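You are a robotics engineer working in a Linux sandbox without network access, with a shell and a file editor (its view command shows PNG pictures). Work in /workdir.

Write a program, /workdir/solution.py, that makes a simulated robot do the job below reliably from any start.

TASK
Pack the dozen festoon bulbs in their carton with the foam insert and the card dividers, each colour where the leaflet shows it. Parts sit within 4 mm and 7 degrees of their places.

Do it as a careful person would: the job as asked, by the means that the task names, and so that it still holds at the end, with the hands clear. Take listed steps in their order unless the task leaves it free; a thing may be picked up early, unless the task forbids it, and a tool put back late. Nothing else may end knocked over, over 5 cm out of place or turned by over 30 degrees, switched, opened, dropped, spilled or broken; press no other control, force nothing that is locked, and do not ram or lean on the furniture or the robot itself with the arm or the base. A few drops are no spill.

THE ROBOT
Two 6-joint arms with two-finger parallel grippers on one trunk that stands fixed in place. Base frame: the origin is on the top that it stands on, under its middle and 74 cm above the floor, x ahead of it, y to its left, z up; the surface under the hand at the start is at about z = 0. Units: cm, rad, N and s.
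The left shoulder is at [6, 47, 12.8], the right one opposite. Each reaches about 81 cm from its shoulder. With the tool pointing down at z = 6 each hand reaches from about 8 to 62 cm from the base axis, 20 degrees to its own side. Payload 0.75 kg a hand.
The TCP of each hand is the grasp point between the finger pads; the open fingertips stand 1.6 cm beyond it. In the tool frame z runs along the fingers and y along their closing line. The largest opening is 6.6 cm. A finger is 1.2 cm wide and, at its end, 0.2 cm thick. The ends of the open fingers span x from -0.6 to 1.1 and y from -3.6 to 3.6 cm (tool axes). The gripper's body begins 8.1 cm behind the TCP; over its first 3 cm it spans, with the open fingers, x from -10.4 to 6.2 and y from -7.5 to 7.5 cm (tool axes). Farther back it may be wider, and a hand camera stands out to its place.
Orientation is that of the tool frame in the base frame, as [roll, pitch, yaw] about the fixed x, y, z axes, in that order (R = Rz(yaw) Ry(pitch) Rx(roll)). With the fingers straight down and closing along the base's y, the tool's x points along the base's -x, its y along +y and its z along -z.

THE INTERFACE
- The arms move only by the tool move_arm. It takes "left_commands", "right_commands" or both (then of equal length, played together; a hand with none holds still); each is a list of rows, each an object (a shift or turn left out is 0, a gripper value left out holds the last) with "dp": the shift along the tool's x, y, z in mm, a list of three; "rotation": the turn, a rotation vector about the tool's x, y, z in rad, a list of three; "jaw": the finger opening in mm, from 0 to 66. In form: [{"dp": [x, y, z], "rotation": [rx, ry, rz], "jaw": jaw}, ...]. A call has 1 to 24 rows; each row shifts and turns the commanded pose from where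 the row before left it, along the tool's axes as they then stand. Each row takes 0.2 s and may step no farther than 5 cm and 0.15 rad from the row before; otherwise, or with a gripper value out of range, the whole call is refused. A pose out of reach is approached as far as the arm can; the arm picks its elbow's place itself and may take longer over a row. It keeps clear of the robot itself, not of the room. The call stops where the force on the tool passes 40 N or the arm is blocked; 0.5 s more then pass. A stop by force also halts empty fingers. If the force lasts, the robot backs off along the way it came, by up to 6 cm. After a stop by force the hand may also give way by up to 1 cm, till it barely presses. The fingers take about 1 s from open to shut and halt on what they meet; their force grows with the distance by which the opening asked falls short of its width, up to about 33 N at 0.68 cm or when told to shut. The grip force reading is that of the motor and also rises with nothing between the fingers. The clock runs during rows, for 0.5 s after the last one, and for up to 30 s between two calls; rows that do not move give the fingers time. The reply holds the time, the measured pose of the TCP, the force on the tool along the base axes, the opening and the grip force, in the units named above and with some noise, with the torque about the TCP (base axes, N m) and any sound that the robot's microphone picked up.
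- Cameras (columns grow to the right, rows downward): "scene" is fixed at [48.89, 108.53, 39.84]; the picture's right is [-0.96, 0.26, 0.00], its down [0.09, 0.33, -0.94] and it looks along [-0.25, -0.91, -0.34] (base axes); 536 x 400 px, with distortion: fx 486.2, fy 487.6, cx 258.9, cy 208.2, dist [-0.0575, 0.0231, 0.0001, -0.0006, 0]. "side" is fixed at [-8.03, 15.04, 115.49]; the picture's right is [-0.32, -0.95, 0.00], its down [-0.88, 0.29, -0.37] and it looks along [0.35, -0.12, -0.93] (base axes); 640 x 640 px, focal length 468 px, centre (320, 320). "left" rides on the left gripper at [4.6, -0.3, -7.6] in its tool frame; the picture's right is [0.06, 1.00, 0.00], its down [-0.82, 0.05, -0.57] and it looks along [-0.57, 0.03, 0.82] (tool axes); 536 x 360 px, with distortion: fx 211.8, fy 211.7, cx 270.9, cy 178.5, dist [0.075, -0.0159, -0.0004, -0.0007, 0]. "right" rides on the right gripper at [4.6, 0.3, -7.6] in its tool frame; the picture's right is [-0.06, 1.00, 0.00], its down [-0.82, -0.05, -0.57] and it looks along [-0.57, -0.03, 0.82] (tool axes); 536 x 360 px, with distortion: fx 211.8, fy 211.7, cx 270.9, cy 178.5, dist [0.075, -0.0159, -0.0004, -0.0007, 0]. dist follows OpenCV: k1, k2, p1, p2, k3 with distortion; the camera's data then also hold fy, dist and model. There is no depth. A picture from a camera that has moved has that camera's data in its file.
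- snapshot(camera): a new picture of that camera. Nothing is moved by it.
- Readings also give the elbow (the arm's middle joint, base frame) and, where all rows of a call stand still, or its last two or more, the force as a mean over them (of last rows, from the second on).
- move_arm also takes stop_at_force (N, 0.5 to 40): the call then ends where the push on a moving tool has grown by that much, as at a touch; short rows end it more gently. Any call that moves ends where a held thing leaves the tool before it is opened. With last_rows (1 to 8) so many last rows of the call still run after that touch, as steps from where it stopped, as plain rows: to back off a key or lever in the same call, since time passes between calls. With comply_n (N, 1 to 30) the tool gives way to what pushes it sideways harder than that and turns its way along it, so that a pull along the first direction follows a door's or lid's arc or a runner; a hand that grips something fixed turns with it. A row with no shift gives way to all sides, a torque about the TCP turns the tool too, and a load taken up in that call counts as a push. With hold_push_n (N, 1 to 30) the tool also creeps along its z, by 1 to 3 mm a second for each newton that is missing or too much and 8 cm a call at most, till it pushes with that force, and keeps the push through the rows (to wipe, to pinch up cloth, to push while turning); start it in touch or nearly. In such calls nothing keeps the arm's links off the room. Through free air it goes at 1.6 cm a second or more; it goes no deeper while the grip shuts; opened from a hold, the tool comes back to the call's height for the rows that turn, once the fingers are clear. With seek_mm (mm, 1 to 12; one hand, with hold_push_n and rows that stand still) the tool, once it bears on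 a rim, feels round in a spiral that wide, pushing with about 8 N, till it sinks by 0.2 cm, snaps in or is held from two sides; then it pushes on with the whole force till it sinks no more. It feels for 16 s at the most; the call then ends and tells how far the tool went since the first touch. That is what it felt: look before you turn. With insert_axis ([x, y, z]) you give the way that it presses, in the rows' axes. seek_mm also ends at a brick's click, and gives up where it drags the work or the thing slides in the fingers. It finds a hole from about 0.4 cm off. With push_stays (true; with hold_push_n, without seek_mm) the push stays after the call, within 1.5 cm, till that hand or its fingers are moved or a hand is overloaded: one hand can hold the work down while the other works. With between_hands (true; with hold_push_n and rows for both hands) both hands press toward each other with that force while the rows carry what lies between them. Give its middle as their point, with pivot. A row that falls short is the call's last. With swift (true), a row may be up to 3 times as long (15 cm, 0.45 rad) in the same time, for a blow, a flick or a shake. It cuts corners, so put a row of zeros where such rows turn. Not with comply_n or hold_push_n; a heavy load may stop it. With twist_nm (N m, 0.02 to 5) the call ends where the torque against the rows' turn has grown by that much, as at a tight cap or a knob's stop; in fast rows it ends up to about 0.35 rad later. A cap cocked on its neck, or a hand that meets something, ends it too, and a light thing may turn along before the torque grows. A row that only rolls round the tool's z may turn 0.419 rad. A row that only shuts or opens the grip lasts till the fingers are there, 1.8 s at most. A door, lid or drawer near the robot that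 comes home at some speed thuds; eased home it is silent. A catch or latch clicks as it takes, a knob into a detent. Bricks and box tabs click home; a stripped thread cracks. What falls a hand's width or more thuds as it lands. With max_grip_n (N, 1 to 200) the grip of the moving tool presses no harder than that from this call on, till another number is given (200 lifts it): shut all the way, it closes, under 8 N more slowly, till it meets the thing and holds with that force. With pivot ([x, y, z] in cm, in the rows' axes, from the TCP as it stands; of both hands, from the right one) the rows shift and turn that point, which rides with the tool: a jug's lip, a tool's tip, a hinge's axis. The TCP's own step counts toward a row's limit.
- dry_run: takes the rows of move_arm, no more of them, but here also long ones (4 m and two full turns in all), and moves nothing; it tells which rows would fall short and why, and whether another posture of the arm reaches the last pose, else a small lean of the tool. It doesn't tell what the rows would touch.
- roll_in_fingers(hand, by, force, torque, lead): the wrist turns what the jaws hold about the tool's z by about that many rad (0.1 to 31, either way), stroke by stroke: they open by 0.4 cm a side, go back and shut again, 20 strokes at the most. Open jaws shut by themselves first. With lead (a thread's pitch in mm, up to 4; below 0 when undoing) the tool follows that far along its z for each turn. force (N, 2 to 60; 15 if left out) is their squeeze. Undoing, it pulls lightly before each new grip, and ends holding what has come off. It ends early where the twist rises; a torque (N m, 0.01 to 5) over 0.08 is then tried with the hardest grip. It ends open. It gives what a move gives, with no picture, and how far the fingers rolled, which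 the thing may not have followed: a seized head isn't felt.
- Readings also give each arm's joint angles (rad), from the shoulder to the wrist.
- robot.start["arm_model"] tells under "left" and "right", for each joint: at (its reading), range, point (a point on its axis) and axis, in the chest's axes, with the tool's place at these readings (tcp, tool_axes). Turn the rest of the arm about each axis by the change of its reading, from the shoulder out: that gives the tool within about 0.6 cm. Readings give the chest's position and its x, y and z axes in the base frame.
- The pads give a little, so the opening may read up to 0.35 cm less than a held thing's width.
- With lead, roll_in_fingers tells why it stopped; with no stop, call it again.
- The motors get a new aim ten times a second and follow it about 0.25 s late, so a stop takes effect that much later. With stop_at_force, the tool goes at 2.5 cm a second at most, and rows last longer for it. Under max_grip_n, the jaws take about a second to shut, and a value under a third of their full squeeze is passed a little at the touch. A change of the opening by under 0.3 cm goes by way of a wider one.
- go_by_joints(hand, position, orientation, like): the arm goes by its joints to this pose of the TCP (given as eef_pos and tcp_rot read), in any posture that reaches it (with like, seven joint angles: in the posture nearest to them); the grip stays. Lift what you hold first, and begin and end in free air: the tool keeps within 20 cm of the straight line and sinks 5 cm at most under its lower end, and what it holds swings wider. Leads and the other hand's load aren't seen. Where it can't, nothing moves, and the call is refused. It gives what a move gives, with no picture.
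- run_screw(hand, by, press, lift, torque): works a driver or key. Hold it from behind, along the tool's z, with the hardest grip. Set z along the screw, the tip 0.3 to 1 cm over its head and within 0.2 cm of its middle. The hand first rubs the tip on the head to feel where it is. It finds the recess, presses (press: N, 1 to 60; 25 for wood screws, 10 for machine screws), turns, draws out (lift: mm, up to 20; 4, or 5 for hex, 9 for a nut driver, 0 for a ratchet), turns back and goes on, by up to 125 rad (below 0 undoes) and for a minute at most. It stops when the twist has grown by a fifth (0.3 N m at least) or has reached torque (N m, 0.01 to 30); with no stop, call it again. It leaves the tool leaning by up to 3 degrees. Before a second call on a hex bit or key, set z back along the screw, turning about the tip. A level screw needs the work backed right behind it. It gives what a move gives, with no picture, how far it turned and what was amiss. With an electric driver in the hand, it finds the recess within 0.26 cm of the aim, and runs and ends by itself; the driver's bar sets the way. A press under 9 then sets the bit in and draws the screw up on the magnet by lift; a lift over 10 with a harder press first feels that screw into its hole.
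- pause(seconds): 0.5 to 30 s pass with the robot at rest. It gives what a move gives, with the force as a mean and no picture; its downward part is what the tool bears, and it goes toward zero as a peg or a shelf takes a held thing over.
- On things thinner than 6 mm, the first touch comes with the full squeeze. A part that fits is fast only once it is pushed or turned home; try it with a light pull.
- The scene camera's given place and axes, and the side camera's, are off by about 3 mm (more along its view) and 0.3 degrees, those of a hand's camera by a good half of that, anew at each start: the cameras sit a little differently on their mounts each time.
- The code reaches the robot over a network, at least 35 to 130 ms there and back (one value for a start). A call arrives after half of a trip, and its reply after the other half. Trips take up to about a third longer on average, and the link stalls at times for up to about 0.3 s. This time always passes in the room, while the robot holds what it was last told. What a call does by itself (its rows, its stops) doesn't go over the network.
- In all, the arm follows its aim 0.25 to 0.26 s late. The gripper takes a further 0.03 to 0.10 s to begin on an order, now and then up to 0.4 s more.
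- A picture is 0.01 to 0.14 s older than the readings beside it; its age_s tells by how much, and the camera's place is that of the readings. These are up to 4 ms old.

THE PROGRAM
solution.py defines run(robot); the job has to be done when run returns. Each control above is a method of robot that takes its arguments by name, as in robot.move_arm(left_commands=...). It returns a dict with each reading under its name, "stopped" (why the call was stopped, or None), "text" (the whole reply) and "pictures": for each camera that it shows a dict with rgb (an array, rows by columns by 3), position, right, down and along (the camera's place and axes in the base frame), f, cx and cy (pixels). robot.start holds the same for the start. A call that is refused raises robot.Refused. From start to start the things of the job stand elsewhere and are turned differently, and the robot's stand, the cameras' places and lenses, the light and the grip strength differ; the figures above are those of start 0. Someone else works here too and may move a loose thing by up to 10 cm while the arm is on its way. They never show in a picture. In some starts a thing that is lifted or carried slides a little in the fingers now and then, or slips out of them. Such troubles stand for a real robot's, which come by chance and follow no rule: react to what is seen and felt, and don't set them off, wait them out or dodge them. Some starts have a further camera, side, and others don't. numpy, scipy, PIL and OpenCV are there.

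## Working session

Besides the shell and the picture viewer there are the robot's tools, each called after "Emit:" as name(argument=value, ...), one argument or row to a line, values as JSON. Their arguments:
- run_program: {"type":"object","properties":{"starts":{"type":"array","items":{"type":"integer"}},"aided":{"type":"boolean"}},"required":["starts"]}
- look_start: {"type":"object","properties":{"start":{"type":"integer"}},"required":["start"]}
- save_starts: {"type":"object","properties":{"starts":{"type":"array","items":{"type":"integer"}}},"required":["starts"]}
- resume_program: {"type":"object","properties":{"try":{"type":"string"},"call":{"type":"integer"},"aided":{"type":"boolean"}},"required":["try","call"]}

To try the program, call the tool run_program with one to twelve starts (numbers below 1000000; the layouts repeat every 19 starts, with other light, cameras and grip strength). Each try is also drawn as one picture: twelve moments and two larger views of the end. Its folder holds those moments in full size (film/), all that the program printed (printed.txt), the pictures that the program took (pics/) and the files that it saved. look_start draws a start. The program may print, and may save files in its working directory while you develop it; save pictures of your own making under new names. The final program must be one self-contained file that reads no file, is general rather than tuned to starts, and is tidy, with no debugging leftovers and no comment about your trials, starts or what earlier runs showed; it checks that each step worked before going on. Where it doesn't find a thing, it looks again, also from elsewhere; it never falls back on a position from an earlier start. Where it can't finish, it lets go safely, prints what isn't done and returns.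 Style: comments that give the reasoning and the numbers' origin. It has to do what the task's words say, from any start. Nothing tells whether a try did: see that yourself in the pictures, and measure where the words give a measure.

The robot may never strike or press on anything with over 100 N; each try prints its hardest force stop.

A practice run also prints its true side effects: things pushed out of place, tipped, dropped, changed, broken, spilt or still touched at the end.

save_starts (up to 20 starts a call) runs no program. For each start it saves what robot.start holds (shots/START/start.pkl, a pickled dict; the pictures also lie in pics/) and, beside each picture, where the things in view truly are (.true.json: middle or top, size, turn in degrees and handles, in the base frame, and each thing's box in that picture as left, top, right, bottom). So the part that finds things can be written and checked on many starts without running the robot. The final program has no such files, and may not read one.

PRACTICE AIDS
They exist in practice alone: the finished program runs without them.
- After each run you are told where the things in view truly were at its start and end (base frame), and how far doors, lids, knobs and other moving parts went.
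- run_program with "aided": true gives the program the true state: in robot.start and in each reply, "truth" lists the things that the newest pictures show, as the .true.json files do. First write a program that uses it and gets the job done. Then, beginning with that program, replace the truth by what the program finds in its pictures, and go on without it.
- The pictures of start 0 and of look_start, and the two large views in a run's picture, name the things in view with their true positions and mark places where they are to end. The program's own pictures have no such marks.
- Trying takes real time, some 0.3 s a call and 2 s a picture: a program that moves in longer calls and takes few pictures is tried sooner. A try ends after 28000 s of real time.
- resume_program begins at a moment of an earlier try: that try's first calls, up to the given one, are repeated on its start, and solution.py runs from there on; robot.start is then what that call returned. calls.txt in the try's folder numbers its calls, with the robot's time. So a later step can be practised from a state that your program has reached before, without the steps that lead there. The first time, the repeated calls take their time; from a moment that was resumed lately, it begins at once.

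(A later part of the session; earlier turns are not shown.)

```bash
cd /workdir; ls; ls src dev runs; wc -l src/*
```

```text
dev
pics
runs
shots
solution.py
src
start0
v
dev:
a.py
b.py
c.py
core0.py
d.py
dims.pkl
e.py
f.py
fit0.pkl
fit0.py
fit1.py
fit2.pkl
fit2.py
fit3.py
fit4.py
g.py
lib0.py
m.py

runs:
003_start15
004_start0
005_start1
005_start10
006_start1
007_start13
008_start13

src:
00_head.py
10_geometry.py
20_edges.py
30_parts.py
40_arm.py
    9 src/00_head.py
   51 src/10_geometry.py
  254 src/20_edges.py
  137 src/30_parts.py
  238 src/40_arm.py
  689 total
```

```bash
cd /workdir; cat src/00_head.py src/10_geometry.py src/20_edges.py
```

```text
"""Pack twelve festoon bulbs: foam insert, long dividers, short dividers, then the bulbs."""

import itertools

import cv2
import numpy as np
from scipy.spatial.distance import cdist
from scipy.spatial.transform import Rotation


# ---------------------------------------------------------------------------
# Geometry. Poses are 4 x 4 matrices; lengths are in cm, angles in rad.
# ---------------------------------------------------------------------------

X, Y, Z = np.eye(3)
inv, norm = np.linalg.inv, np.linalg.norm


def rot(vector):
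    return cv2.Rodrigues(np.asarray(vector, float))[0]


def frame(position=(0, 0, 0), axes=np.eye(3)):
    pose = np.eye(4)
    pose[:3, :3], pose[:3, 3] = axes, position
    return pose


def small_move(six):
    """The pose made by a shift and a rotation vector."""
    return frame(six[:3], rot(six[3:]))


def six_of(pose):
    return np.r_[pose[:3, 3], Rotation.from_matrix(pose[:3, :3]).as_rotvec()]


def apply(pose, points):
    return np.asarray(points, float) @ pose[:3, :3].T + pose[:3, 3]


def raised(pose, height):
    return frame(Z * height) @ pose


def unit(vectors):
    return vectors / np.maximum(norm(vectors, axis=-1, keepdims=True), 1e-9)


def wrap(angle):
    return (angle + np.pi) % (2 * np.pi) - np.pi


def angle_between(a, b):
    return float(np.arccos(np.clip(unit(a) @ unit(b), -1, 1)))


def turn_onto(a, b):
    """The smallest rotation that lays direction a on direction b."""
    return rot(unit(np.cross(a, b)) * angle_between(a, b))


# ---------------------------------------------------------------------------
# Edge models and how they are laid on a picture
# ---------------------------------------------------------------------------

# How an edge looks from its inner side: brown card, brighter than what lies
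# beyond it (foam, paper, the tray round its holes), or darker (the fingers).
CARD, BRIGHT, DARK = range(3)


class Shape:
    """Points along a thing's edges, and the boxes and balls with which it hides others."""

    def __init__(self):
        # A row: point, normals of the two faces that meet there, look, length it stands for.
        self.edges = np.zeros((0, 11))
        self.boxes, self.balls = [], []

    def _add(self, points, face, other, look, length):
        rows = np.zeros((len(points), 11))
        rows[:, :3], rows[:, 3:6], rows[:, 6:9] = points, face, other
        rows[:, 9], rows[:, 10] = look, length / len(points)
        self.edges = np.vstack([self.edges, rows])

    def line(self, a, b, face, other, look):
        a, b = np.array(a, float), np.array(b, float)
        count = int(norm(b - a) / 0.2) + 1
        steps = (np.arange(count)[:, None] + 0.5) / count
        self._add(a + steps * (b - a), face, other, look, norm(b - a))

    def rectangle(self, low, high, z, look, hole=False):
        for axis in (0, 1):
            for side, sign in ((low, -1), (high, 1)):
                a, b = np.array([*low[:2], z], float), np.array([*high[:2], z], float)
                a[axis] = b[axis] = side[axis]
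                self.line(a, b, Z, np.eye(3)[axis] * (-sign if hole else sign), look)

    def hole(self, centre, radius):
        turn = np.arange(40) * np.pi / 20
        out = np.c_[np.cos(turn), np.sin(turn), 0 * turn]
        self._add(centre + radius * out, Z, -out, BRIGHT, 2 * np.pi * radius)

    def box(self, low, high):
        # Shrunk a little, so that a box does not hide its own near edges.
        self.boxes.append((np.array(low) + 0.03, np.array(high) - 0.03))

    def distance(self, points):
        """From each point (in this shape's frame) to the nearest box or ball; below 0 inside."""
        nearest = np.full(len(points), 99.0)
        for low, high in self.boxes:
            out = np.maximum(low - points, points - high)
            nearest = np.minimum(nearest, norm(np.maximum(out, 0), axis=1) + np.minimum(out.max(1), 0))
        if self.balls:
            centres, radii = zip(*self.balls)
            nearest = np.minimum(nearest, (cdist(points, centres) - radii).min(1))
        return nearest

    def hides(self, eye, points):
        """Which of the points (all in this shape's frame) it hides from the eye."""
        rays = points - eye + 1e-9
        hidden = np.zeros(len(points), bool)
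        for low, high in self.boxes:
            a, b = (low - eye) / rays, (high - eye) / rays
            enter, leave = np.minimum(a, b).max(1), np.maximum(a, b).min(1)
            hidden |= (enter < leave) & (enter < 1) & (leave > 0)
        for centre, radius in self.balls:
            share = np.clip(rays @ (centre - eye) / (rays * rays).sum(1), 0, 1)
            hidden |= norm(eye + share[:, None] * rays - centre, axis=1) < radius
        return hidden


class View:
    """A picture with its lens."""

    def __init__(self, picture):
        self.rgb = cv2.GaussianBlur(np.asarray(picture["rgb"], np.float32), (0, 0), 0.6)
        self.slopes = [cv2.Sobel(self.rgb, cv2.CV_32F, 1 - k, k) / 8 for k in (0, 1)]
        self.focal = np.array([picture["f"], picture.get("fy", picture["f"])])
        self.centre = np.array([picture["cx"], picture["cy"]]) - 0.5  # to pixel indices
        self.dist = np.array(picture.get("dist", np.zeros(5)), float)
        axes = np.array([picture[k] for k in ("right", "down", "along")], float).T
        self.told = frame(picture["position"], Rotation.from_matrix(axes).as_matrix())
        self.free = np.ones(self.rgb.shape[:2], np.uint8)  # 0 where the own fingers are
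        height, width = self.free.shape
        corners = self.rays(np.array([[0, 0], [width, 0], [0, height], [width, height]]))
        self.widest = 1.1 * (1 / corners[:, 2] ** 2 - 1).max()

    def project(self, points):
        """Pixels of points given in the camera's frame."""
        depth = np.maximum(points[..., 2], 0.05)
        x, y = points[..., 0] / depth, points[..., 1] / depth
        k1, k2, p1, p2, k3 = self.dist
        r2 = x * x + y * y
        near = np.minimum(r2, self.widest)  # the polynomial folds back outside the picture
        gain, skew = 1 + near * (k1 + near * (k2 + near * k3)), near / np.maximum(r2, 1e-9)
        u = x * gain + skew * (2 * p1 * x * y + p2 * (r2 + 2 * x * x))
        v = y * gain + skew * (p1 * (r2 + 2 * y * y) + 2 * p2 * x * y)
        return np.stack([u, v], -1) * self.focal + self.centre

    def rays(self, pixels):
        flat = ((np.asarray(pixels, float) - self.centre) / self.focal).reshape(-1, 1, 2)
        flat = cv2.undistortPoints(flat, np.eye(3), self.dist).reshape(-1, 2)
        return unit(np.c_[flat, np.ones(len(flat))])

    def inside(self, pixels, margin=3):
        size = np.array(self.free.shape[::-1])
        return ((pixels > margin) & (pixels < size - 1 - margin)).all(-1)

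    def shows(self, pixels):
        return self.inside(pixels) & (sample(self.free, pixels) > 0)


def sample(image, pixels):
    """The image at these pixels, which may come in an array of any shape."""
    flat = np.clip(pixels, -9, 9999).astype(np.float32).reshape(-1, 2)
    padded = np.zeros((len(flat) // 1024 + 1, 1024, 2), np.float32)  # remap limits the width
    padded.reshape(-1, 2)[:len(flat)] = flat
    values = cv2.remap(image, padded, None, cv2.INTER_LINEAR, borderMode=cv2.BORDER_REPLICATE)
    return values.reshape(-1, *image.shape[2:])[:len(flat)].reshape(*pixels.shape[:-1], *image.shape[2:])


def ramp(value, zero, one):
    return np.clip((value - zero) / (one - zero), 0, 1)


def cardness(rgb):
    """0 to 1: how much a colour is that of the card, whose red : green : blue is about 1 : 0.75 : 0.45."""
    red = rgb[..., 0] + 4
    green, blue = (rgb[..., 1] + 4) / red, (rgb[..., 2] + 4) / red
    return ramp(blue, 0.8, 0.68) * ramp(blue, 0.15, 0.25) * ramp(green, 0.45, 0.55) * ramp(green, 1.0, 0.92)


def visible_edges(view, shapes, poses, index, spacing):
    """The edge points of one shape that the camera sees, some `spacing` pixels apart.

    Gives the points (shape's frame), their pixels, the outward normals in the picture, their
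    look, and whether each lies on an outline. `poses` are in the camera's frame.
    """
    edges, pose = shapes[index].edges, poses[index]
    points = apply(pose, edges[:, :3])
    face, other = edges[:, 3:6] @ pose[:3, :3].T, edges[:, 6:9] @ pose[:3, :3].T
    look = edges[:, 9]
    face_on, other_on = (face * unit(points)).sum(1) < -0.03, (other * unit(points)).sum(1) < -0.03
    pixels = view.project(points)
    along = (view.project(points + 0.01 * np.cross(face, other)) - pixels) / 0.01
    outward = view.project(points + 0.01 * np.where(face_on[:, None], other, face)) - pixels
    normals = unit(along[:, ::-1] * [1, -1])
    normals *= np.sign((normals * outward).sum(1))[:, None]
    keep = (face_on | (other_on & (look == CARD))) & (points[:, 2] > 1) & view.inside(pixels)
    keep &= view.shows(pixels) | (look == DARK)
    run = np.cumsum(np.where(keep, norm(along, axis=1) * edges[:, 10], 0)) // spacing
    keep = np.flatnonzero(keep & (np.diff(run, prepend=0) > 0))
    for shape, place in zip(shapes, poses):
        back = inv(place)
        keep = keep[~shape.hides(back[:3, 3], apply(back, points[keep]))]
    return edges[keep, :3], pixels[keep], normals[keep], look[keep], (face_on != other_on)[keep]


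def edge_candidates(view, pixels, normals, look, outline, reach):
    """Steps in colour across each expected edge: their offsets, and how well each suits its look."""
    offsets = np.arange(-reach - 2, reach + 3)
    line = pixels[:, None] + offsets[:, None] * normals[:, None]
    across = normals[:, None, ::-1] * [1, -1]
    rgb, gx, gy = (sum(sample(image, line + k * across) for k in (-1.5, 0, 1.5)) / 3
                   for image in (view.rgb, *view.slopes))
    nx, ny = normals[:, 0, None, None], normals[:, 1, None, None]
    slope = gx * nx + gy * ny
    size, askew = norm(slope, axis=2), norm(gx * ny - gy * nx, axis=2)[:, 2:-2]
    before, step, after = size[:, 1:-3], size[:, 2:-2], size[:, 3:-1]
    peak = (step > before) & (step >= after) & view.inside(line[:, 2:-2], 2)
    peak &= view.shows(line[:, 2:-2]) | (look == DARK)[:, None]
    where = offsets[2:-2] + 0.5 * (after - before) / np.maximum(2 * step - before - after, 1e-6) * peak
    inner, outer, falls = rgb[:, :-4], rgb[:, 4:], slope[:, 2:-2].sum(2) < 0
    contrast = step / (rgb[:, 2:-2].mean(2) + 25)
    card_in, card_out = cardness(inner), cardness(outer)
    # Card against card shows only by its cut edge, which catches more light than the sides.
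    on_card = card_in * np.maximum(outline[:, None] * (1 - card_out), card_out * np.where(falls, 0.7, 0.15))
    suits = np.where((look == CARD)[:, None], on_card * ramp(contrast, 0.012, 0.05),
                     (1 - card_in) * (falls == (look == BRIGHT)[:, None]) * ramp(contrast, 0.02, 0.12))
    suits = suits * peak * ramp(askew / (step + 1e-6), 0.7, 0.3)
    best = np.argsort(-suits, axis=1)[:, :2 + reach // 8]
    return np.take_along_axis(where, best, 1), np.take_along_axis(suits, best, 1)


def settle(slopes, where, suits, starts, widths):
    """Expectation-maximisation of edge offsets = slopes @ z, with z ~ N(0, 1) beforehand.

    Many starts are followed at once while the width within which a step counts as the edge
    shrinks; the worse half is dropped at each width. Gives the best z, its information matrix
    and how well each edge point was met.
    """
    z, size = starts, slopes.shape[1]
    outer = (slopes[:, :, None] * slopes[:, None, :]).reshape(len(slopes), -1)
    for width in widths:
        for _ in range(3):
            miss = where - (z @ slopes.T)[:, :, None]
            weight = suits * np.exp(-0.5 * (miss / width) ** 2)
            met = weight.max(2)
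            weight /= weight.sum(2, keepdims=True) + 0.15  # 0.15: the edge may be hidden
            # Neighbouring points err alike, so each counts for a half.
            weight *= 0.5 / width ** 2
            info = (weight.sum(2) @ outer).reshape(-1, size, size) + np.eye(size)
            z = np.linalg.solve(info, ((weight * where).sum(2) @ slopes)[..., None])[..., 0]
        order = np.argsort((z * z).sum(1) - np.log(met + 0.15).sum(1))
        z = z[order[:max(len(z) // 2, 1)]]
    return z[0], info[order[0]], met[order[0]]


def align(view, shapes, poses_at, mean, cov):
    """Correct a Gaussian estimate so that the shapes' edges lie on those of the picture.

    poses_at(state) gives each shape's pose in the camera's frame. Returns the new mean and
    covariance and, for each shape, how many of its edge points were met and were in view.
    """
    def twists(state):
        poses = poses_at(state)
        return np.concatenate([(back[k] @ poses[k])[(0, 1, 2, 2, 0, 1), (3, 3, 3, 1, 2, 0)] for k in used])

    used = [k for k, shape in enumerate(shapes) if len(shape.edges)]
    back = [inv(pose) for pose in poses_at(mean)]
    # Only the few directions of the state that move these shapes are searched.
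    spread, axes = np.linalg.eigh(cov)
    root = axes[:, spread > 1e-12] * np.sqrt(spread[spread > 1e-12])
    effect = np.array([twists(mean + 1e-3 * column) * 1e3 for column in root.T]).T
    _, sizes, ways = np.linalg.svd(effect, full_matrices=False)
    basis = root @ ways[sizes > 1e-4].T
    z, info = np.zeros(basis.shape[1]), np.eye(basis.shape[1])
    tally = np.zeros((len(shapes), 2))
    for stage in range(3):
        state = mean + basis @ z
        poses = poses_at(state)
        nudged = [poses_at(state + 1e-3 * column) for column in basis.T]
        parts = []
        for k in used:
            points, pixels, normals, look, outline = visible_edges(view, shapes, poses, k, 5 if stage else 8)
            moved = np.array([view.project(apply(other[k], points)) - pixels for other in nudged])
            parts.append((pixels, normals, look, outline, (moved * normals).sum(2).T * 1e3, np.full(len(look), k)))
        pixels, normals, look, outline, slopes, owner = (np.concatenate(part) for part in zip(*parts))
        if len(pixels) < 8:
            return mean, cov, tally * 0
        if stage == 0:
            doubt = np.percentile(norm(slopes, axis=1), 90)  # in pixels
            reach = int(np.clip(3 * doubt + 3, 6, 48))
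            starts = np.random.default_rng(0).normal(size=(int(np.clip(25 * doubt, 32, 400)), len(z)))
            starts[0] = 0
            widths = np.geomspace(np.clip(doubt / 2, 1.5, 6), 1.2, 5)
        else:
            reach, starts, widths = 6, z[None], (2, 1.3, 0.9) if stage == 1 else (0.9, 0.7)
        where, suits = edge_candidates(view, pixels, normals, look, outline, reach)
        z, info, met = settle(slopes, where + (slopes @ z)[:, None], suits, starts, widths)
    for k in used:
        tally[k] = (met[owner == k] > 0.12).sum(), (owner == k).sum()
    return mean + basis @ z, cov - basis @ (np.eye(len(z)) - inv(info)) @ basis.T, tally
```

```bash
cd /workdir; cat src/30_parts.py src/40_arm.py
```

```text
# ---------------------------------------------------------------------------
# The parts, measured from calibrated pictures
# ---------------------------------------------------------------------------

PITCH = 6.1  # from cell to cell
FOAM = np.array([12.1, 9.05, 2.5])  # half length, half width, height
HOLE_RADIUS, GROOVE_HALF, GROOVE_DEPTH = 1.4, 0.33, 1.0
LONG, SHORT = np.array([12.1, 0.15, 5.4]), np.array([9.05, 0.15, 4.4])  # as FOAM
GLOBE, STEM = 2.25, 5.55  # the globe's radius, and the way from its centre to the cap's tip

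# The bench's frame: origin on the table under the carton's middle, x away from the robot.
CARTON_OUT, CARTON_IN = np.array([9.58, 12.63, 0]), np.array([9.24, 12.29, 0])
FLOOR, RIM = 0.4, 8.6
RACK_Y, RACK_FLOOR = 18.0 + 3.6 * np.arange(5), 0.8
TRAY_HOLES = [np.array([x, y, 0.4]) for x in (-8.7, -1.9, 4.9, 11.7) for y in (-22.8, -30.0, -37.2)]
TRAY_TOP = 2.85
WALL_AHEAD, WALL_RIGHT = 38.5, -61.5
LEAFLET = np.array([30.0, 20.5, 0])  # height and half width; it leans back by 30 degrees

# The hand, in the tool's frame.
PAD_X, TIP_Z = 0.27, 1.6  # the middle of a finger's end


def carton_shape():
    shape = Shape()
    shape.rectangle(-CARTON_OUT, CARTON_OUT, RIM, CARD)
    shape.rectangle(-CARTON_IN, CARTON_IN, RIM, CARD, hole=True)
    for a, b in itertools.product((-1, 1), repeat=2):
        corner = CARTON_OUT * [a, b, 0]
        shape.line(corner + 2.5 * Z, corner + RIM * Z, a * X, b * Y, CARD)  # a nest hides its foot
    for wall in (X, Y):
        inner = CARTON_IN * wall - CARTON_OUT * (1 - wall)
        shape.box(inner, CARTON_OUT + RIM * Z)
        shape.box(-CARTON_OUT, RIM * Z - inner)
    return shape


def tray_shape():
    shape = Shape()
    for hole in TRAY_HOLES:
        shape.hole(np.r_[hole[:2], TRAY_TOP], 1.37)
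    shape.box([-12.1, -40.8, 0], [15.1, -19.2, TRAY_TOP])
    return shape


def furniture_shape():
    """Table, walls and the dividers' rack."""
    shape = Shape()
    shape.box([-50, -100, -9], [99, 150, 0])
    shape.box([WALL_AHEAD, -100, 0], [99, 150, 200])
    shape.box([-50, -100, 0], [99, WALL_RIGHT, 55])
    shape.box([-7.5, 16.5, 0], [7.5, 34, 2.6])
    return shape


def robot_base_shape(shoulders):
    """The arms' feet, and the mast that leans back from the base frame's origin."""
    shape = Shape()
    for shoulder in shoulders:
        foot = shoulder * [1, 1, 0]
        shape.box(foot - [10.2, 10.2, 0], foot + [10.2, 10.2, 0.4])
        shape.box(foot - [19, 5, 0], foot + [0, 5, 7])
        shape.balls += [(foot + 3 * Z, 7.0), (foot + 7 * Z, 7.0), (shoulder, 5.5)]
    shape.balls += [(3 * Z, 5.8), (8 * Z, 4.5)] + [(np.array([-0.25, 0, 1]) * z, 3.5) for z in range(12, 60, 4)]
    return shape


def leaflet_shape():
    """Origin: the middle of its lower edge; x up the page, z out of it."""
    shape = Shape()
    shape.rectangle(-LEAFLET * Y, LEAFLET, 0, BRIGHT)
    shape.box(-LEAFLET * Y - 3 * Z, LEAFLET)
    return shape


def foam_shape():
    shape = Shape()
    bounds = [-FOAM[1] - GROOVE_HALF, -PITCH / 2, PITCH / 2, FOAM[1] + GROOVE_HALF]
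    for low, high in zip(bounds, bounds[1:]):
        shape.rectangle([-FOAM[0], low + GROOVE_HALF], [FOAM[0], high - GROOVE_HALF], FOAM[2], BRIGHT)
    for a, b in itertools.product((-1.5, -0.5, 0.5, 1.5), (-1, 0, 1)):
        shape.hole(np.array([a * PITCH, b * PITCH, FOAM[2]]), HOLE_RADIUS)
    shape.box(FOAM * [-1, -1, 0], FOAM)
    return shape


def card_shape(size):
    """Origin: the middle of the lower edge. Long cards have slots above, short ones below."""
    shape = Shape()
    slots = np.array([-1, 0, 1] if size is LONG else [-0.5, 0.5]) * PITCH
    for a, b in itertools.product((-1, 1), repeat=2):
        shape.line(size * [a, b, 0], size * [a, b, 1], a * X, b * Y, CARD)
    for b in (-1, 1):
        shape.line(size * [-1, b, 1], size * [1, b, 1], Z, b * Y, CARD)
        shape.line(size * [-1, b, 0], size * [1, b, 0], b * Y, -Z, CARD)
    x, z = shape.edges[:, 0], shape.edges[:, 2]
    mouth = (abs(x[:, None] - slots).min(1) < 0.8) & np.isclose(z, size[2] if size is LONG else 0)
    shape.edges = shape.edges[~mouth]
    shape.box(size * [-1, -1, 0], size)
    return shape


def finger_lines(opening, side):
    """A finger's outline as its hand's camera sees it: the pad's far edge, the end, the back."""
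    shift, mirror = Y * opening / 2, np.array([1, side, 1])
    corners = [[-1.70, 0.415, -2.5], [-0.23, 0.01, TIP_Z], [0.76, 0.01, TIP_Z],
               [0.76, 0.21, TIP_Z], [1.405, 1.53, -1.5]]
    root, far, near, back, ridge = (np.array(corners) + shift) * mirror
    return [(far, root), (far, near), (back, ridge)]


def finger_shape(opening, eye):
    shape = Shape()
    for side in (-1, 1):
        for (a, b), outward in zip(finger_lines(opening, side), (-side * Y, -side * Y, Z)):
            other = unit(np.cross(b - a, eye - a))
            face = unit(np.cross(other, b - a))
            shape.line(a + 0.06 * (b - a), b - 0.06 * (b - a), face, other * np.sign(other @ outward), DARK)
    return shape


def hand_balls(opening):
    """Centres and radii of balls that fill the hand. The finger ends, which have to go between
    the dividers, are traced along their four ridges by balls without size."""
    balls = [[-8.7, 0, -11.6, 3.1], [-5, 0, -12, 2], [5.2, 0, -8.6, 1.3]]  # both camera housings
    balls += [[0, 0, z, 3.7] for z in (-13, -16.5, -20)]
    for side in (-1, 1):
        half = opening / 2
        balls += [[0, side * y, -9.3, 2.6] for y in (1.8, 5.3)]  # the rail
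        balls += [[x, side * (half + y), z, r] for x, y, z, r in
                  ((-1.3, 1.4, -3.8, 1.4), (1.8, 1.4, -3.8, 1.4), (0.2, 1.4, -6.3, 2), (0.27, 0.9, -1.7, 0.7))]
        for back, way in itertools.product(np.arange(0, 4.3, 0.25), (-1, 1)):
            balls.append([PAD_X + way * (0.5 + 0.38 * back), side * (half + 0.1 * back), TIP_Z - back, 0])
            balls.append([PAD_X + way * (0.5 + 0.25 * back), side * (half + 0.21 + 0.43 * back), TIP_Z - back, 0])
    return np.array(balls)


# ---------------------------------------------------------------------------
# What is believed about where everything is
# ---------------------------------------------------------------------------


class Trouble(Exception):
    """A step did not work."""


class Belief:
    """One Gaussian over the errors of all things, cameras and arms, so that every picture
    also calibrates the arm that took it."""

    def __init__(self):
        self.mean, self.cov = np.zeros(0), np.zeros((0, 0))

    def add(self, sigmas):
        slot = slice(len(self.mean), len(self.mean) + len(sigmas))
        self.mean, self.cov = np.pad(self.mean, (0, len(sigmas))), np.pad(self.cov, (0, len(sigmas)))
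        self.forget(slot, sigmas)
        return slot

    def forget(self, slot, sigmas, keep=0.0):
        """Let these errors fade towards new ones of the given size."""
        self.mean[slot] *= keep
        self.cov[slot] *= keep
        self.cov[:, slot] *= keep
        self.cov[slot, slot] += np.diag(np.square(sigmas)) * (1 - keep ** 2)

    def doubt(self, slot, sigmas):
        self.cov[slot, slot] += np.diag(np.square(sigmas))

    def learn(self, miss_at, sigma):
        """Take in that miss_at(state) is zero, give or take sigma."""
        miss = miss_at(self.mean)
        slopes = np.array([miss_at(self.mean + step) - miss for step in 1e-5 * np.eye(len(self.mean))]).T / 1e-5
        gain = self.cov @ slopes.T @ inv(slopes @ self.cov @ slopes.T + np.eye(len(miss)) * sigma ** 2)
        self.mean, self.cov = self.mean - gain @ miss, self.cov - gain @ slopes @ self.cov


class Thing:
    """Something whose pose hangs on that of a parent (a thing, an arm, or None for the room)."""

    def __init__(self, belief, name, shape=None, parent=None, base=np.eye(4), sigmas=(0,) * 6):
        self.belief, self.name, self.shape, self.parent, self.base = belief, name, shape, parent, base
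        self.slot = belief.add(sigmas)

    def pose(self, state=None):
        state = self.belief.mean if state is None else state
        own = self.base @ small_move(state[self.slot])
        return own if self.parent is None else self.parent.pose(state) @ own

    def put(self, parent, pose, sigmas):
        """From now on it is at this pose, as surely as sigmas say, and goes with the parent."""
        self.parent, self.base = parent, pose if parent is None else inv(parent.pose()) @ pose
        self.belief.forget(self.slot, sigmas)


# ---------------------------------------------------------------------------
# An arm
# ---------------------------------------------------------------------------


def tool_axes(heading, lean=0.0):
    """Fingers down and leant towards the heading, which is also where the hand's camera looks."""
    return rot(Z * heading) @ rot(Y * (np.pi - lean))


class Arm:
    # How far each joint stays behind its aim for friction, from moves in both directions.
    FRICTION = np.array([0.0022, 0.010, 0.005, 0.002, 0.003, 0.003])
    # What the calibration leaves unexplained; it changes over about a radian of joint travel.
    REST = np.array([0.06, 0.06, 0.06, 0.0025, 0.0025, 0.0025])

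    def __init__(self, robot, name, belief):
        self.robot, self.name, self.belief = robot, name, belief
        model = robot.start["arm_model"][name]
        points = np.array(model["point"]) + robot.start["chest position"]
        self.shoulder = points[1]
        self.upper, self.fore = norm(points[3] - points[1]), norm(points[5] - points[3])
        self.hand = norm(np.array(model["tcp"]) - model["point"][5])
        self.crook = np.arctan2(6, 30)  # the upper arm is 30 cm long, with the elbow 6 cm to its side
        self.limits = np.delete(model["range"], 2, axis=0)
        # Errors of the readings: the foot's pose, the joints' zeros, their sag under gravity, the rest.
        self.slot = belief.add(np.r_[[1.0] * 3, [0.01] * 3, 0.015, 0.025, 0.025, [0.04] * 3, [0.008] * 4])
        self.rest = belief.add(self.REST)
        self.known = (None, None)
        self.held = None
        self.read(robot.start)
        self.restart()
        self.mount = inv(self.forward(self.joints)[0]) @ View(robot.start["pictures"][name]).told
        self.camera = Thing(belief, name, None, self, self.mount, [0.13, 0.13, 0.22] + [0.003] * 3)
        # The fingertips lie only some millimetres from where they are read, however the joints err.
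        for azimuth, reach in ((0, 30), (0.5, 45), (1, 30)):
            heading = -np.sign(self.shoulder[1]) * azimuth
            read = frame(self.shoulder + rot(Z * heading) @ X * reach, tool_axes(heading))
            joints = self.inverse(read)
            belief.learn(lambda state: self.pose(state, joints)[:3, 3] - read[:3, 3], 0.9)

    # Kinematics. The six joints count in the same sense for both arms.

    def forward(self, joints):
        """The tool's pose as it is read, with the elbow, the wrist and the wrist's first two axes."""
        swing = rot(Z * joints[0])
        elbow = self.shoulder + swing @ rot(Y * (joints[1] + self.crook)) @ Z * self.upper
        fore = swing @ rot(Y * (joints[1] + joints[2])) @ rot(Z * joints[3])
        wrist = elbow + fore[:, 2] * self.fore
        axes = fore @ rot(Y * joints[4]) @ rot(Z * joints[5])
        return frame(wrist + axes[:, 2] * self.hand, axes), elbow, wrist, fore

    def inverse(self, read):
        """The joints for a pose as it is read; out of reach they are those of the stretched arm."""
        wrist = read[:3, 3] - read[:3, 2] * self.hand - self.shoulder
        span = np.clip(norm(wrist), 1, self.upper + self.fore - 1e-6)
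        azimuth = np.arctan2(wrist[1], wrist[0])
        slope = angle_between(wrist, Z) - np.arccos((self.upper ** 2 + span ** 2 - self.fore ** 2) / (2 * self.upper * span))
        bend = np.arccos((span ** 2 - self.upper ** 2 - self.fore ** 2) / (2 * self.upper * self.fore))
        rest = (rot(Z * azimuth) @ rot(Y * (slope + bend))).T @ read[:3, :3]
        return np.array([azimuth, slope - self.crook, bend + self.crook, np.arctan2(rest[1, 2], rest[0, 2]),
                         np.arccos(np.clip(rest[2, 2], -1, 1)), np.arctan2(rest[2, 1], -rest[2, 0])])

    def pose(self, state=None, joints=None):
        """Where the tool truly is."""
        state = self.belief.mean if state is None else state
        joints = self.joints if joints is None else joints
        errors, rest = state[self.slot], state[self.rest]
        key = errors.tobytes() + rest.tobytes() + joints.tobytes()
        if key != self.known[0]:
            read, elbow, wrist, fore = self.forward(joints)
            outward, pull = rot(Z * joints[0])[:, 0], np.array([-read[1, 2], read[0, 2], 0])
            load = [(wrist - self.shoulder) @ outward / 40, (wrist - elbow) @ outward / 30,
                    pull @ fore[:, 2], pull @ fore[:, 1]]
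            bent = joints + errors[6:12]
            bent[1:5] += errors[12:] * load
            self.known = key, small_move(errors[:6]) @ self.forward(bent)[0] @ small_move(rest)
        return self.known[1]

    def solve(self, pose):
        """The joints that truly bring the tool to this pose."""
        joints = self.inverse(pose)
        for _ in range(3):
            joints = self.inverse(pose @ inv(self.pose(None, joints)) @ self.forward(joints)[0])
        return joints

    def allows(self, joints, bend=0.36):
        """Inside the limits, and far enough from a straight elbow or wrist to be steered finely."""
        inside = (joints > self.limits[:, 0] + 0.06) & (joints < self.limits[:, 1] - 0.06)
        return bool(inside.all() and joints[2] - self.crook > bend and joints[4] > 0.25 and abs(joints[3]) < 1.5)

    def link_balls(self, joints):
        """Balls that fill the upper arm (the first five) and the forearm."""
        _, elbow, wrist, _ = self.forward(joints)
        along = rot(Z * joints[0]) @ rot(Y * joints[1]) @ Z
        centres = [self.shoulder + along * way for way in (14, 18, 22, 26, 30)] + list(np.linspace(elbow, wrist, 8))
        return np.c_[centres, np.full(len(centres), 2.8)]

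    # Moving

    def read(self, reply):
        axes = Rotation.from_euler("xyz", reply[self.name + "_tcp_rot"]).as_matrix()
        self.joints = self.inverse(frame(reply[self.name + "_eef_pos"], axes))
        self.opening = reply[self.name + "_gripper_width"]
        self.force = np.array(reply[self.name + "_ft_force"])

    def restart(self):
        """At the start and after a stop, the commanded pose is the measured one."""
        self.aim, self.way, self.bias = self.joints.copy(), np.zeros(6), np.zeros(6)

    def send(self, rows, **options):
        for first in range(0, len(rows), 24):
            before = self.joints
            reply = self.robot.move_arm(**{self.name + "_commands": rows[first:first + 24]}, **options)
            self.read(reply)
            self.belief.forget(self.rest, self.REST, np.exp(-norm(self.joints - before)))
            if reply["stopped"]:
                self.restart()
                raise Trouble(f"the {self.name} arm was stopped: {reply['stopped']}")

    def follow(self, path, free=True):
        """Go through these joint positions, each aimed beyond by what friction holds back.

        In free air, what is missed at the end is remembered and added to later aims.
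        """
        rows, before, turning = [], self.joints, np.zeros(6, bool)
        for joints in path:
            turning = abs(joints - before) > 0.15 * self.FRICTION + 0.0003
            self.way = np.where(turning, np.sign(joints - before), self.way)
            before = np.where(turning, joints, before)
            aim = joints + self.bias + self.way * self.FRICTION
            step = six_of(inv(self.forward(self.aim)[0]) @ self.forward(aim)[0])
            rows.append({"dp": (10 * step[:3]).tolist(), "rotation": step[3:].tolist()})
            self.aim = aim
        self.send(rows + [{"dp": [0, 0, 0]}] * (len(rows) > 2))
        if free:
            self.bias = np.clip(self.bias + 0.7 * (path[-1] - self.joints), -0.04, 0.04)

    def paced(self, joints_at, pace):
        """Samples of a way, joints_at(0 to 1), that start and end gently and step at most `pace` cm
        and 0.1 rad, which leaves room for the friction's share under a row's limit."""
        count = 1
        while True:
            share = np.arange(count + 1) / count
            path = [joints_at(t) for t in share - 0.1 * np.sin(2 * np.pi * share)]
            poses = [self.forward(joints)[0] for joints in path]
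            steps = np.array([six_of(inv(a) @ b) for a, b in zip(poses, poses[1:])])
            over = max(norm(steps[:, :3], axis=1).max() / pace, norm(steps[:, 3:], axis=1).max() / 0.1)
            if over <= 1:
                return path[1:]
            count = int(count * over) + 1

    def swing(self, joints):
        """Go there by the joints."""
        start = self.joints
        self.follow(self.paced(lambda t: start + t * (joints - start), 2.5 if self.held else 3.3))

    def slide(self, pose, pace=1.5, free=True):
        """Go there in a straight line."""
        start = self.pose()
        change = six_of(inv(start) @ pose)
        if not self.allows(self.solve(pose), 0.15):
            raise Trouble(f"the {self.name} arm does not reach far enough")
        self.follow(self.paced(lambda t: self.solve(start @ small_move(t * change)), pace), free)

    def miss(self, pose, points):
        """How far these points of the tool's frame are from where they would be at the pose."""
        return apply(pose, points) - apply(self.pose(), points)

    def steer(self, pose, points, tolerance, tries=10):
        """Go there, and correct until the points are within the tolerance (twice that in height)."""
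        for _ in range(tries):
            if norm(self.miss(pose, points) * [1, 1, 0.5], axis=1).max() < tolerance:
                break
            self.slide(pose)

    def jaws(self, opening, force=200):
        self.send([{"jaw": 10 * opening}, {"dp": [0, 0, 0]}, {"dp": [0, 0, 0]}], max_grip_n=force)
```

```bash
cd /workdir; cat dev/g.py dev/lib0.py dev/m.py; cat solution.py | head -120; ls shots/0 shots/0/pics; ls runs/005_start1 runs/007_start13 | head -40
```

```text
import pickle,json,glob,numpy as np,cv2
def start(i): return pickle.load(open(f'/workdir/shots/{i}/start.pkl','rb'))
def truth(i):
    T={}
    for f in glob.glob(f'/workdir/shots/{i}/pics/*.true.json'):
        for t in json.load(open(f))['things']: T[(t['name'],tuple(t['centre']))]=t
    return [T[k] for k in sorted(T)]
def loadpic(f):
    d=json.load(open(f.replace('.png','.json'))); d['rgb']=cv2.imread(f)[:,:,::-1].copy(); return d
def proj(p,X):
    X=np.asarray(X,float);R=np.array([p['right'],p['down'],p['along']]);c=(X-p['position'])@R.T
    x=c[...,0]/c[...,2];y=c[...,1]/c[...,2];k1,k2,p1,p2,k3=p.get('dist',[0]*5);r=x*x+y*y;g=1+k1*r+k2*r*r+k3*r**3
    return np.stack([p['f']*(x*g+2*p1*x*y+p2*(r+2*x*x))+p['cx'],p.get('fy',p['f'])*(y*g+p1*(r+2*y*y)+2*p2*x*y)+p['cy']],-1)
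def ortho(p,x0,x1,y0,y1,z,res):
    xs=np.arange(x1,x0,-res);ys=np.arange(y1,y0,-res)
    X,Y=np.meshgrid(xs,ys,indexing='ij');uv=proj(p,np.stack([X,Y,X*0+z],-1)).astype('f4')
    return cv2.remap(p['rgb'],uv[...,0],uv[...,1],cv2.INTER_CUBIC)[:,:,::-1].copy()
def origin(i):
    c=min([t['centre'] for t in truth(i) if t['name']=='long divider'],key=lambda c:c[1]); return np.array([c[0],c[1]-21.,0])
from g import *
from m import montage
import core0
for f in ['00_head','10_geometry','20_edges']: exec(open(f'/workdir/src/{f}.py').read())
np.set_printoptions(precision=3,suppress=True,linewidth=170)
def draw(view,shapes,poses,sc=2):
    im=cv2.resize(view.rgb[:,:,::-1].clip(0,255).astype('u1'),None,fx=sc,fy=sc,interpolation=cv2.INTER_CUBIC)
    for k,s in enumerate(shapes):
        if not len(s.edges): continue
        P,px,n,look,ol=visible_edges(view,shapes,poses,k,5)
        if not len(P): continue
        w,su=edge_candidates(view,px,n,look,ol,6);m=(su*np.exp(-.5*(w/.7)**2)).max(1)
        for p,a in zip(px,m): cv2.circle(im,tuple((((p+.5)*sc-.5)*16).astype(int).tolist()),14,(0,255,0) if a>.12 else (255,0,255),-1,cv2.LINE_AA,4)
    return im
# montage: m.py out cols scale files...
import sys,cv2,numpy as np,os
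def montage(ims,cols,sc=1,labels=None):
    ims=[cv2.resize(i,None,fx=sc,fy=sc,interpolation=cv2.INTER_CUBIC if sc>1 else cv2.INTER_AREA) for i in ims]
    if labels:
        for i,l in zip(ims,labels): cv2.putText(i,str(l),(3,i.shape[0]-5),0,0.45,(0,255,255),1)
    h=max(i.shape[0] for i in ims);w=max(i.shape[1] for i in ims)
    ims=[cv2.copyMakeBorder(i,0,h-i.shape[0],0,w-i.shape[1],0) for i in ims]
    while len(ims)%cols: ims.append(np.zeros_like(ims[0]))
    return np.vstack([np.hstack(ims[i:i+cols]) for i in range(0,len(ims),cols)])
if __name__=='__main__':
    fs=sys.argv[4:]
    cv2.imwrite(sys.argv[1],montage([cv2.imread(f) for f in fs],int(sys.argv[2]),float(sys.argv[3]),[os.path.basename(f) for f in fs]))
import numpy as np, pickle, time, cv2
from scipy.spatial.transform import Rotation
def rotvec(v): return cv2.Rodrigues(np.asarray(v,float))[0]
def turn_of(R): return Rotation.from_matrix(R).as_rotvec()
def rx(a): return rotvec([a,0,0])
def ry(a): return rotvec([0,a,0])
def rz(a): return rotvec([0,0,a])
def frame(p=(0,0,0),R=np.eye(3)):
    T=np.eye(4);T[:3,:3]=R;T[:3,3]=p;return T
inv=np.linalg.inv
L1,L2,L3,BEND=30.594,30.0,20.0,np.arctan2(6,30)
def sgn(h): return -1 if h=='left' else 1
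def chain(h,q):
    S=np.array([6,-47*sgn(h),12.8]);A=rz(q[0]);E=S+A@ry(q[1]+BEND)@[0,0,L1];B=A@ry(q[1]+q[2]);W=E+B[:,2]*L2
    C=B@rz(q[3]);R=C@ry(q[4])@rz(q[5])
    return frame(W+R[:,2]*L3,R),np.array([S,S,E,W,W,W]),np.array([A[:,2],A[:,1],A[:,1],B[:,2],C[:,1],R[:,2]])
def fk(h,q): return chain(h,q)[0]
def jac(h,q):
    T,P,A=chain(h,q);return np.vstack([np.cross(A,T[:3,3]-P).T,A.T])
def ik(h,T):
    w=T[:3,3]-T[:3,2]*L3-[6,-47*sgn(h),12.8];d=np.linalg.norm(w)
    if d>L1+L2-.3: return None
    az=np.arctan2(w[1],w[0]);a=np.arccos(w[2]/d)-np.arccos((L1*L1+d*d-L2*L2)/(2*L1*d));b=np.arccos((d*d-L1*L1-L2*L2)/(2*L1*L2))
    M=(rz(az)@ry(a+b)).T@T[:3,:3]
    return np.array([az,a-BEND,b+BEND,np.arctan2(M[1,2],M[0,2]),np.arccos(M[2,2]),np.arctan2(M[2,1],-M[2,0])])
def pose(r,h): return frame(r[h+'_eef_pos'],Rotation.from_euler('xyz',r[h+'_tcp_rot']).as_matrix())
def joints(r,h):
    s=sgn(h);return np.delete(r[h+'_joint angles'],2)*[s,1,1,s,1,s]
def down(head,lean=0,side=0): return rz(head)@ry(np.pi-lean)@rx(side)
class Bot:
    def __init__(s,robot):
        s.robot=robot;s.r=robot.start;s.cmd={h:pose(s.r,h) for h in('left','right')};s.log=[];s.n=0
    def rows(s,h,T,n):
        C=s.cmd[h];q0=ik(h,C);q1=ik(h,T);out=[];P=C
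        for i in range(1,n+1):
            t=i/n;t=t*t*(3-2*t)*.5+.5*t
            N=fk(h,q0+(q1-q0)*t);N[:3,3]=C[:3,3]+(T[:3,3]-C[:3,3])*t;D=inv(P)@N;P=N
            out.append({'dp':(D[:3,3]*10).tolist(),'rotation':turn_of(D[:3,:3]).tolist()})
        return out
    def go(s,jaw=None,**Ts):
        n=1
        while True:
            R={h:s.rows(h,T,n) for h,T in Ts.items()}
            if all(np.linalg.norm(r['dp'])<35 and np.linalg.norm(r['rotation'])<.14 for v in R.values() for r in v): break
            n+=1
        for v in R.values():
            v.append({'dp':[0,0,0]})
            if jaw is not None: v[0]['jaw']=jaw
        for i in range(0,n+1,24): s.r=s.robot.move_arm(**{h+'_commands':v[i:i+24] for h,v in R.items()})
        s.cmd.update(Ts)
        if s.r['stopped'] or 'short' in s.r['text']: print(s.r['text'])
        s.log.append(dict(cmd=dict(s.cmd),r={k:v for k,v in s.r.items() if k not in('pictures','truth')},pics={}))
    def snap(s,c):
        p=s.robot.snapshot(camera=c)['pictures'][c];s.log[-1]['pics'][c]=p;return p
def run(robot):
    b=Bot(robot)
    b.go(left=frame([38,45,22],down(0)))
    for hd in(0,1.571):
        b.go(left=frame([38,72,17],down(hd)));b.snap('scene')
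    b.go(left=frame([38,84,25],down(1.571)));b.snap('scene')
    b.go(left=frame([38,84,25],down(0)));b.snap('scene')
    pickle.dump(b.log,open('log.pkl','wb'))
shots/0:
pics
start.pkl

shots/0/pics:
000_left.json
000_left.png
000_left.true.json
000_right.json
000_right.png
000_right.true.json
000_scene.json
000_scene.png
000_scene.true.json
000_side.json
000_side.png
000_side.true.json
runs/005_start1:
calls.txt
film
film.png
log.pkl
pics
printed.txt
solution.py

runs/007_start13:
calls.txt
film
film.png
log.pkl
pics
printed.txt
solution.py
```

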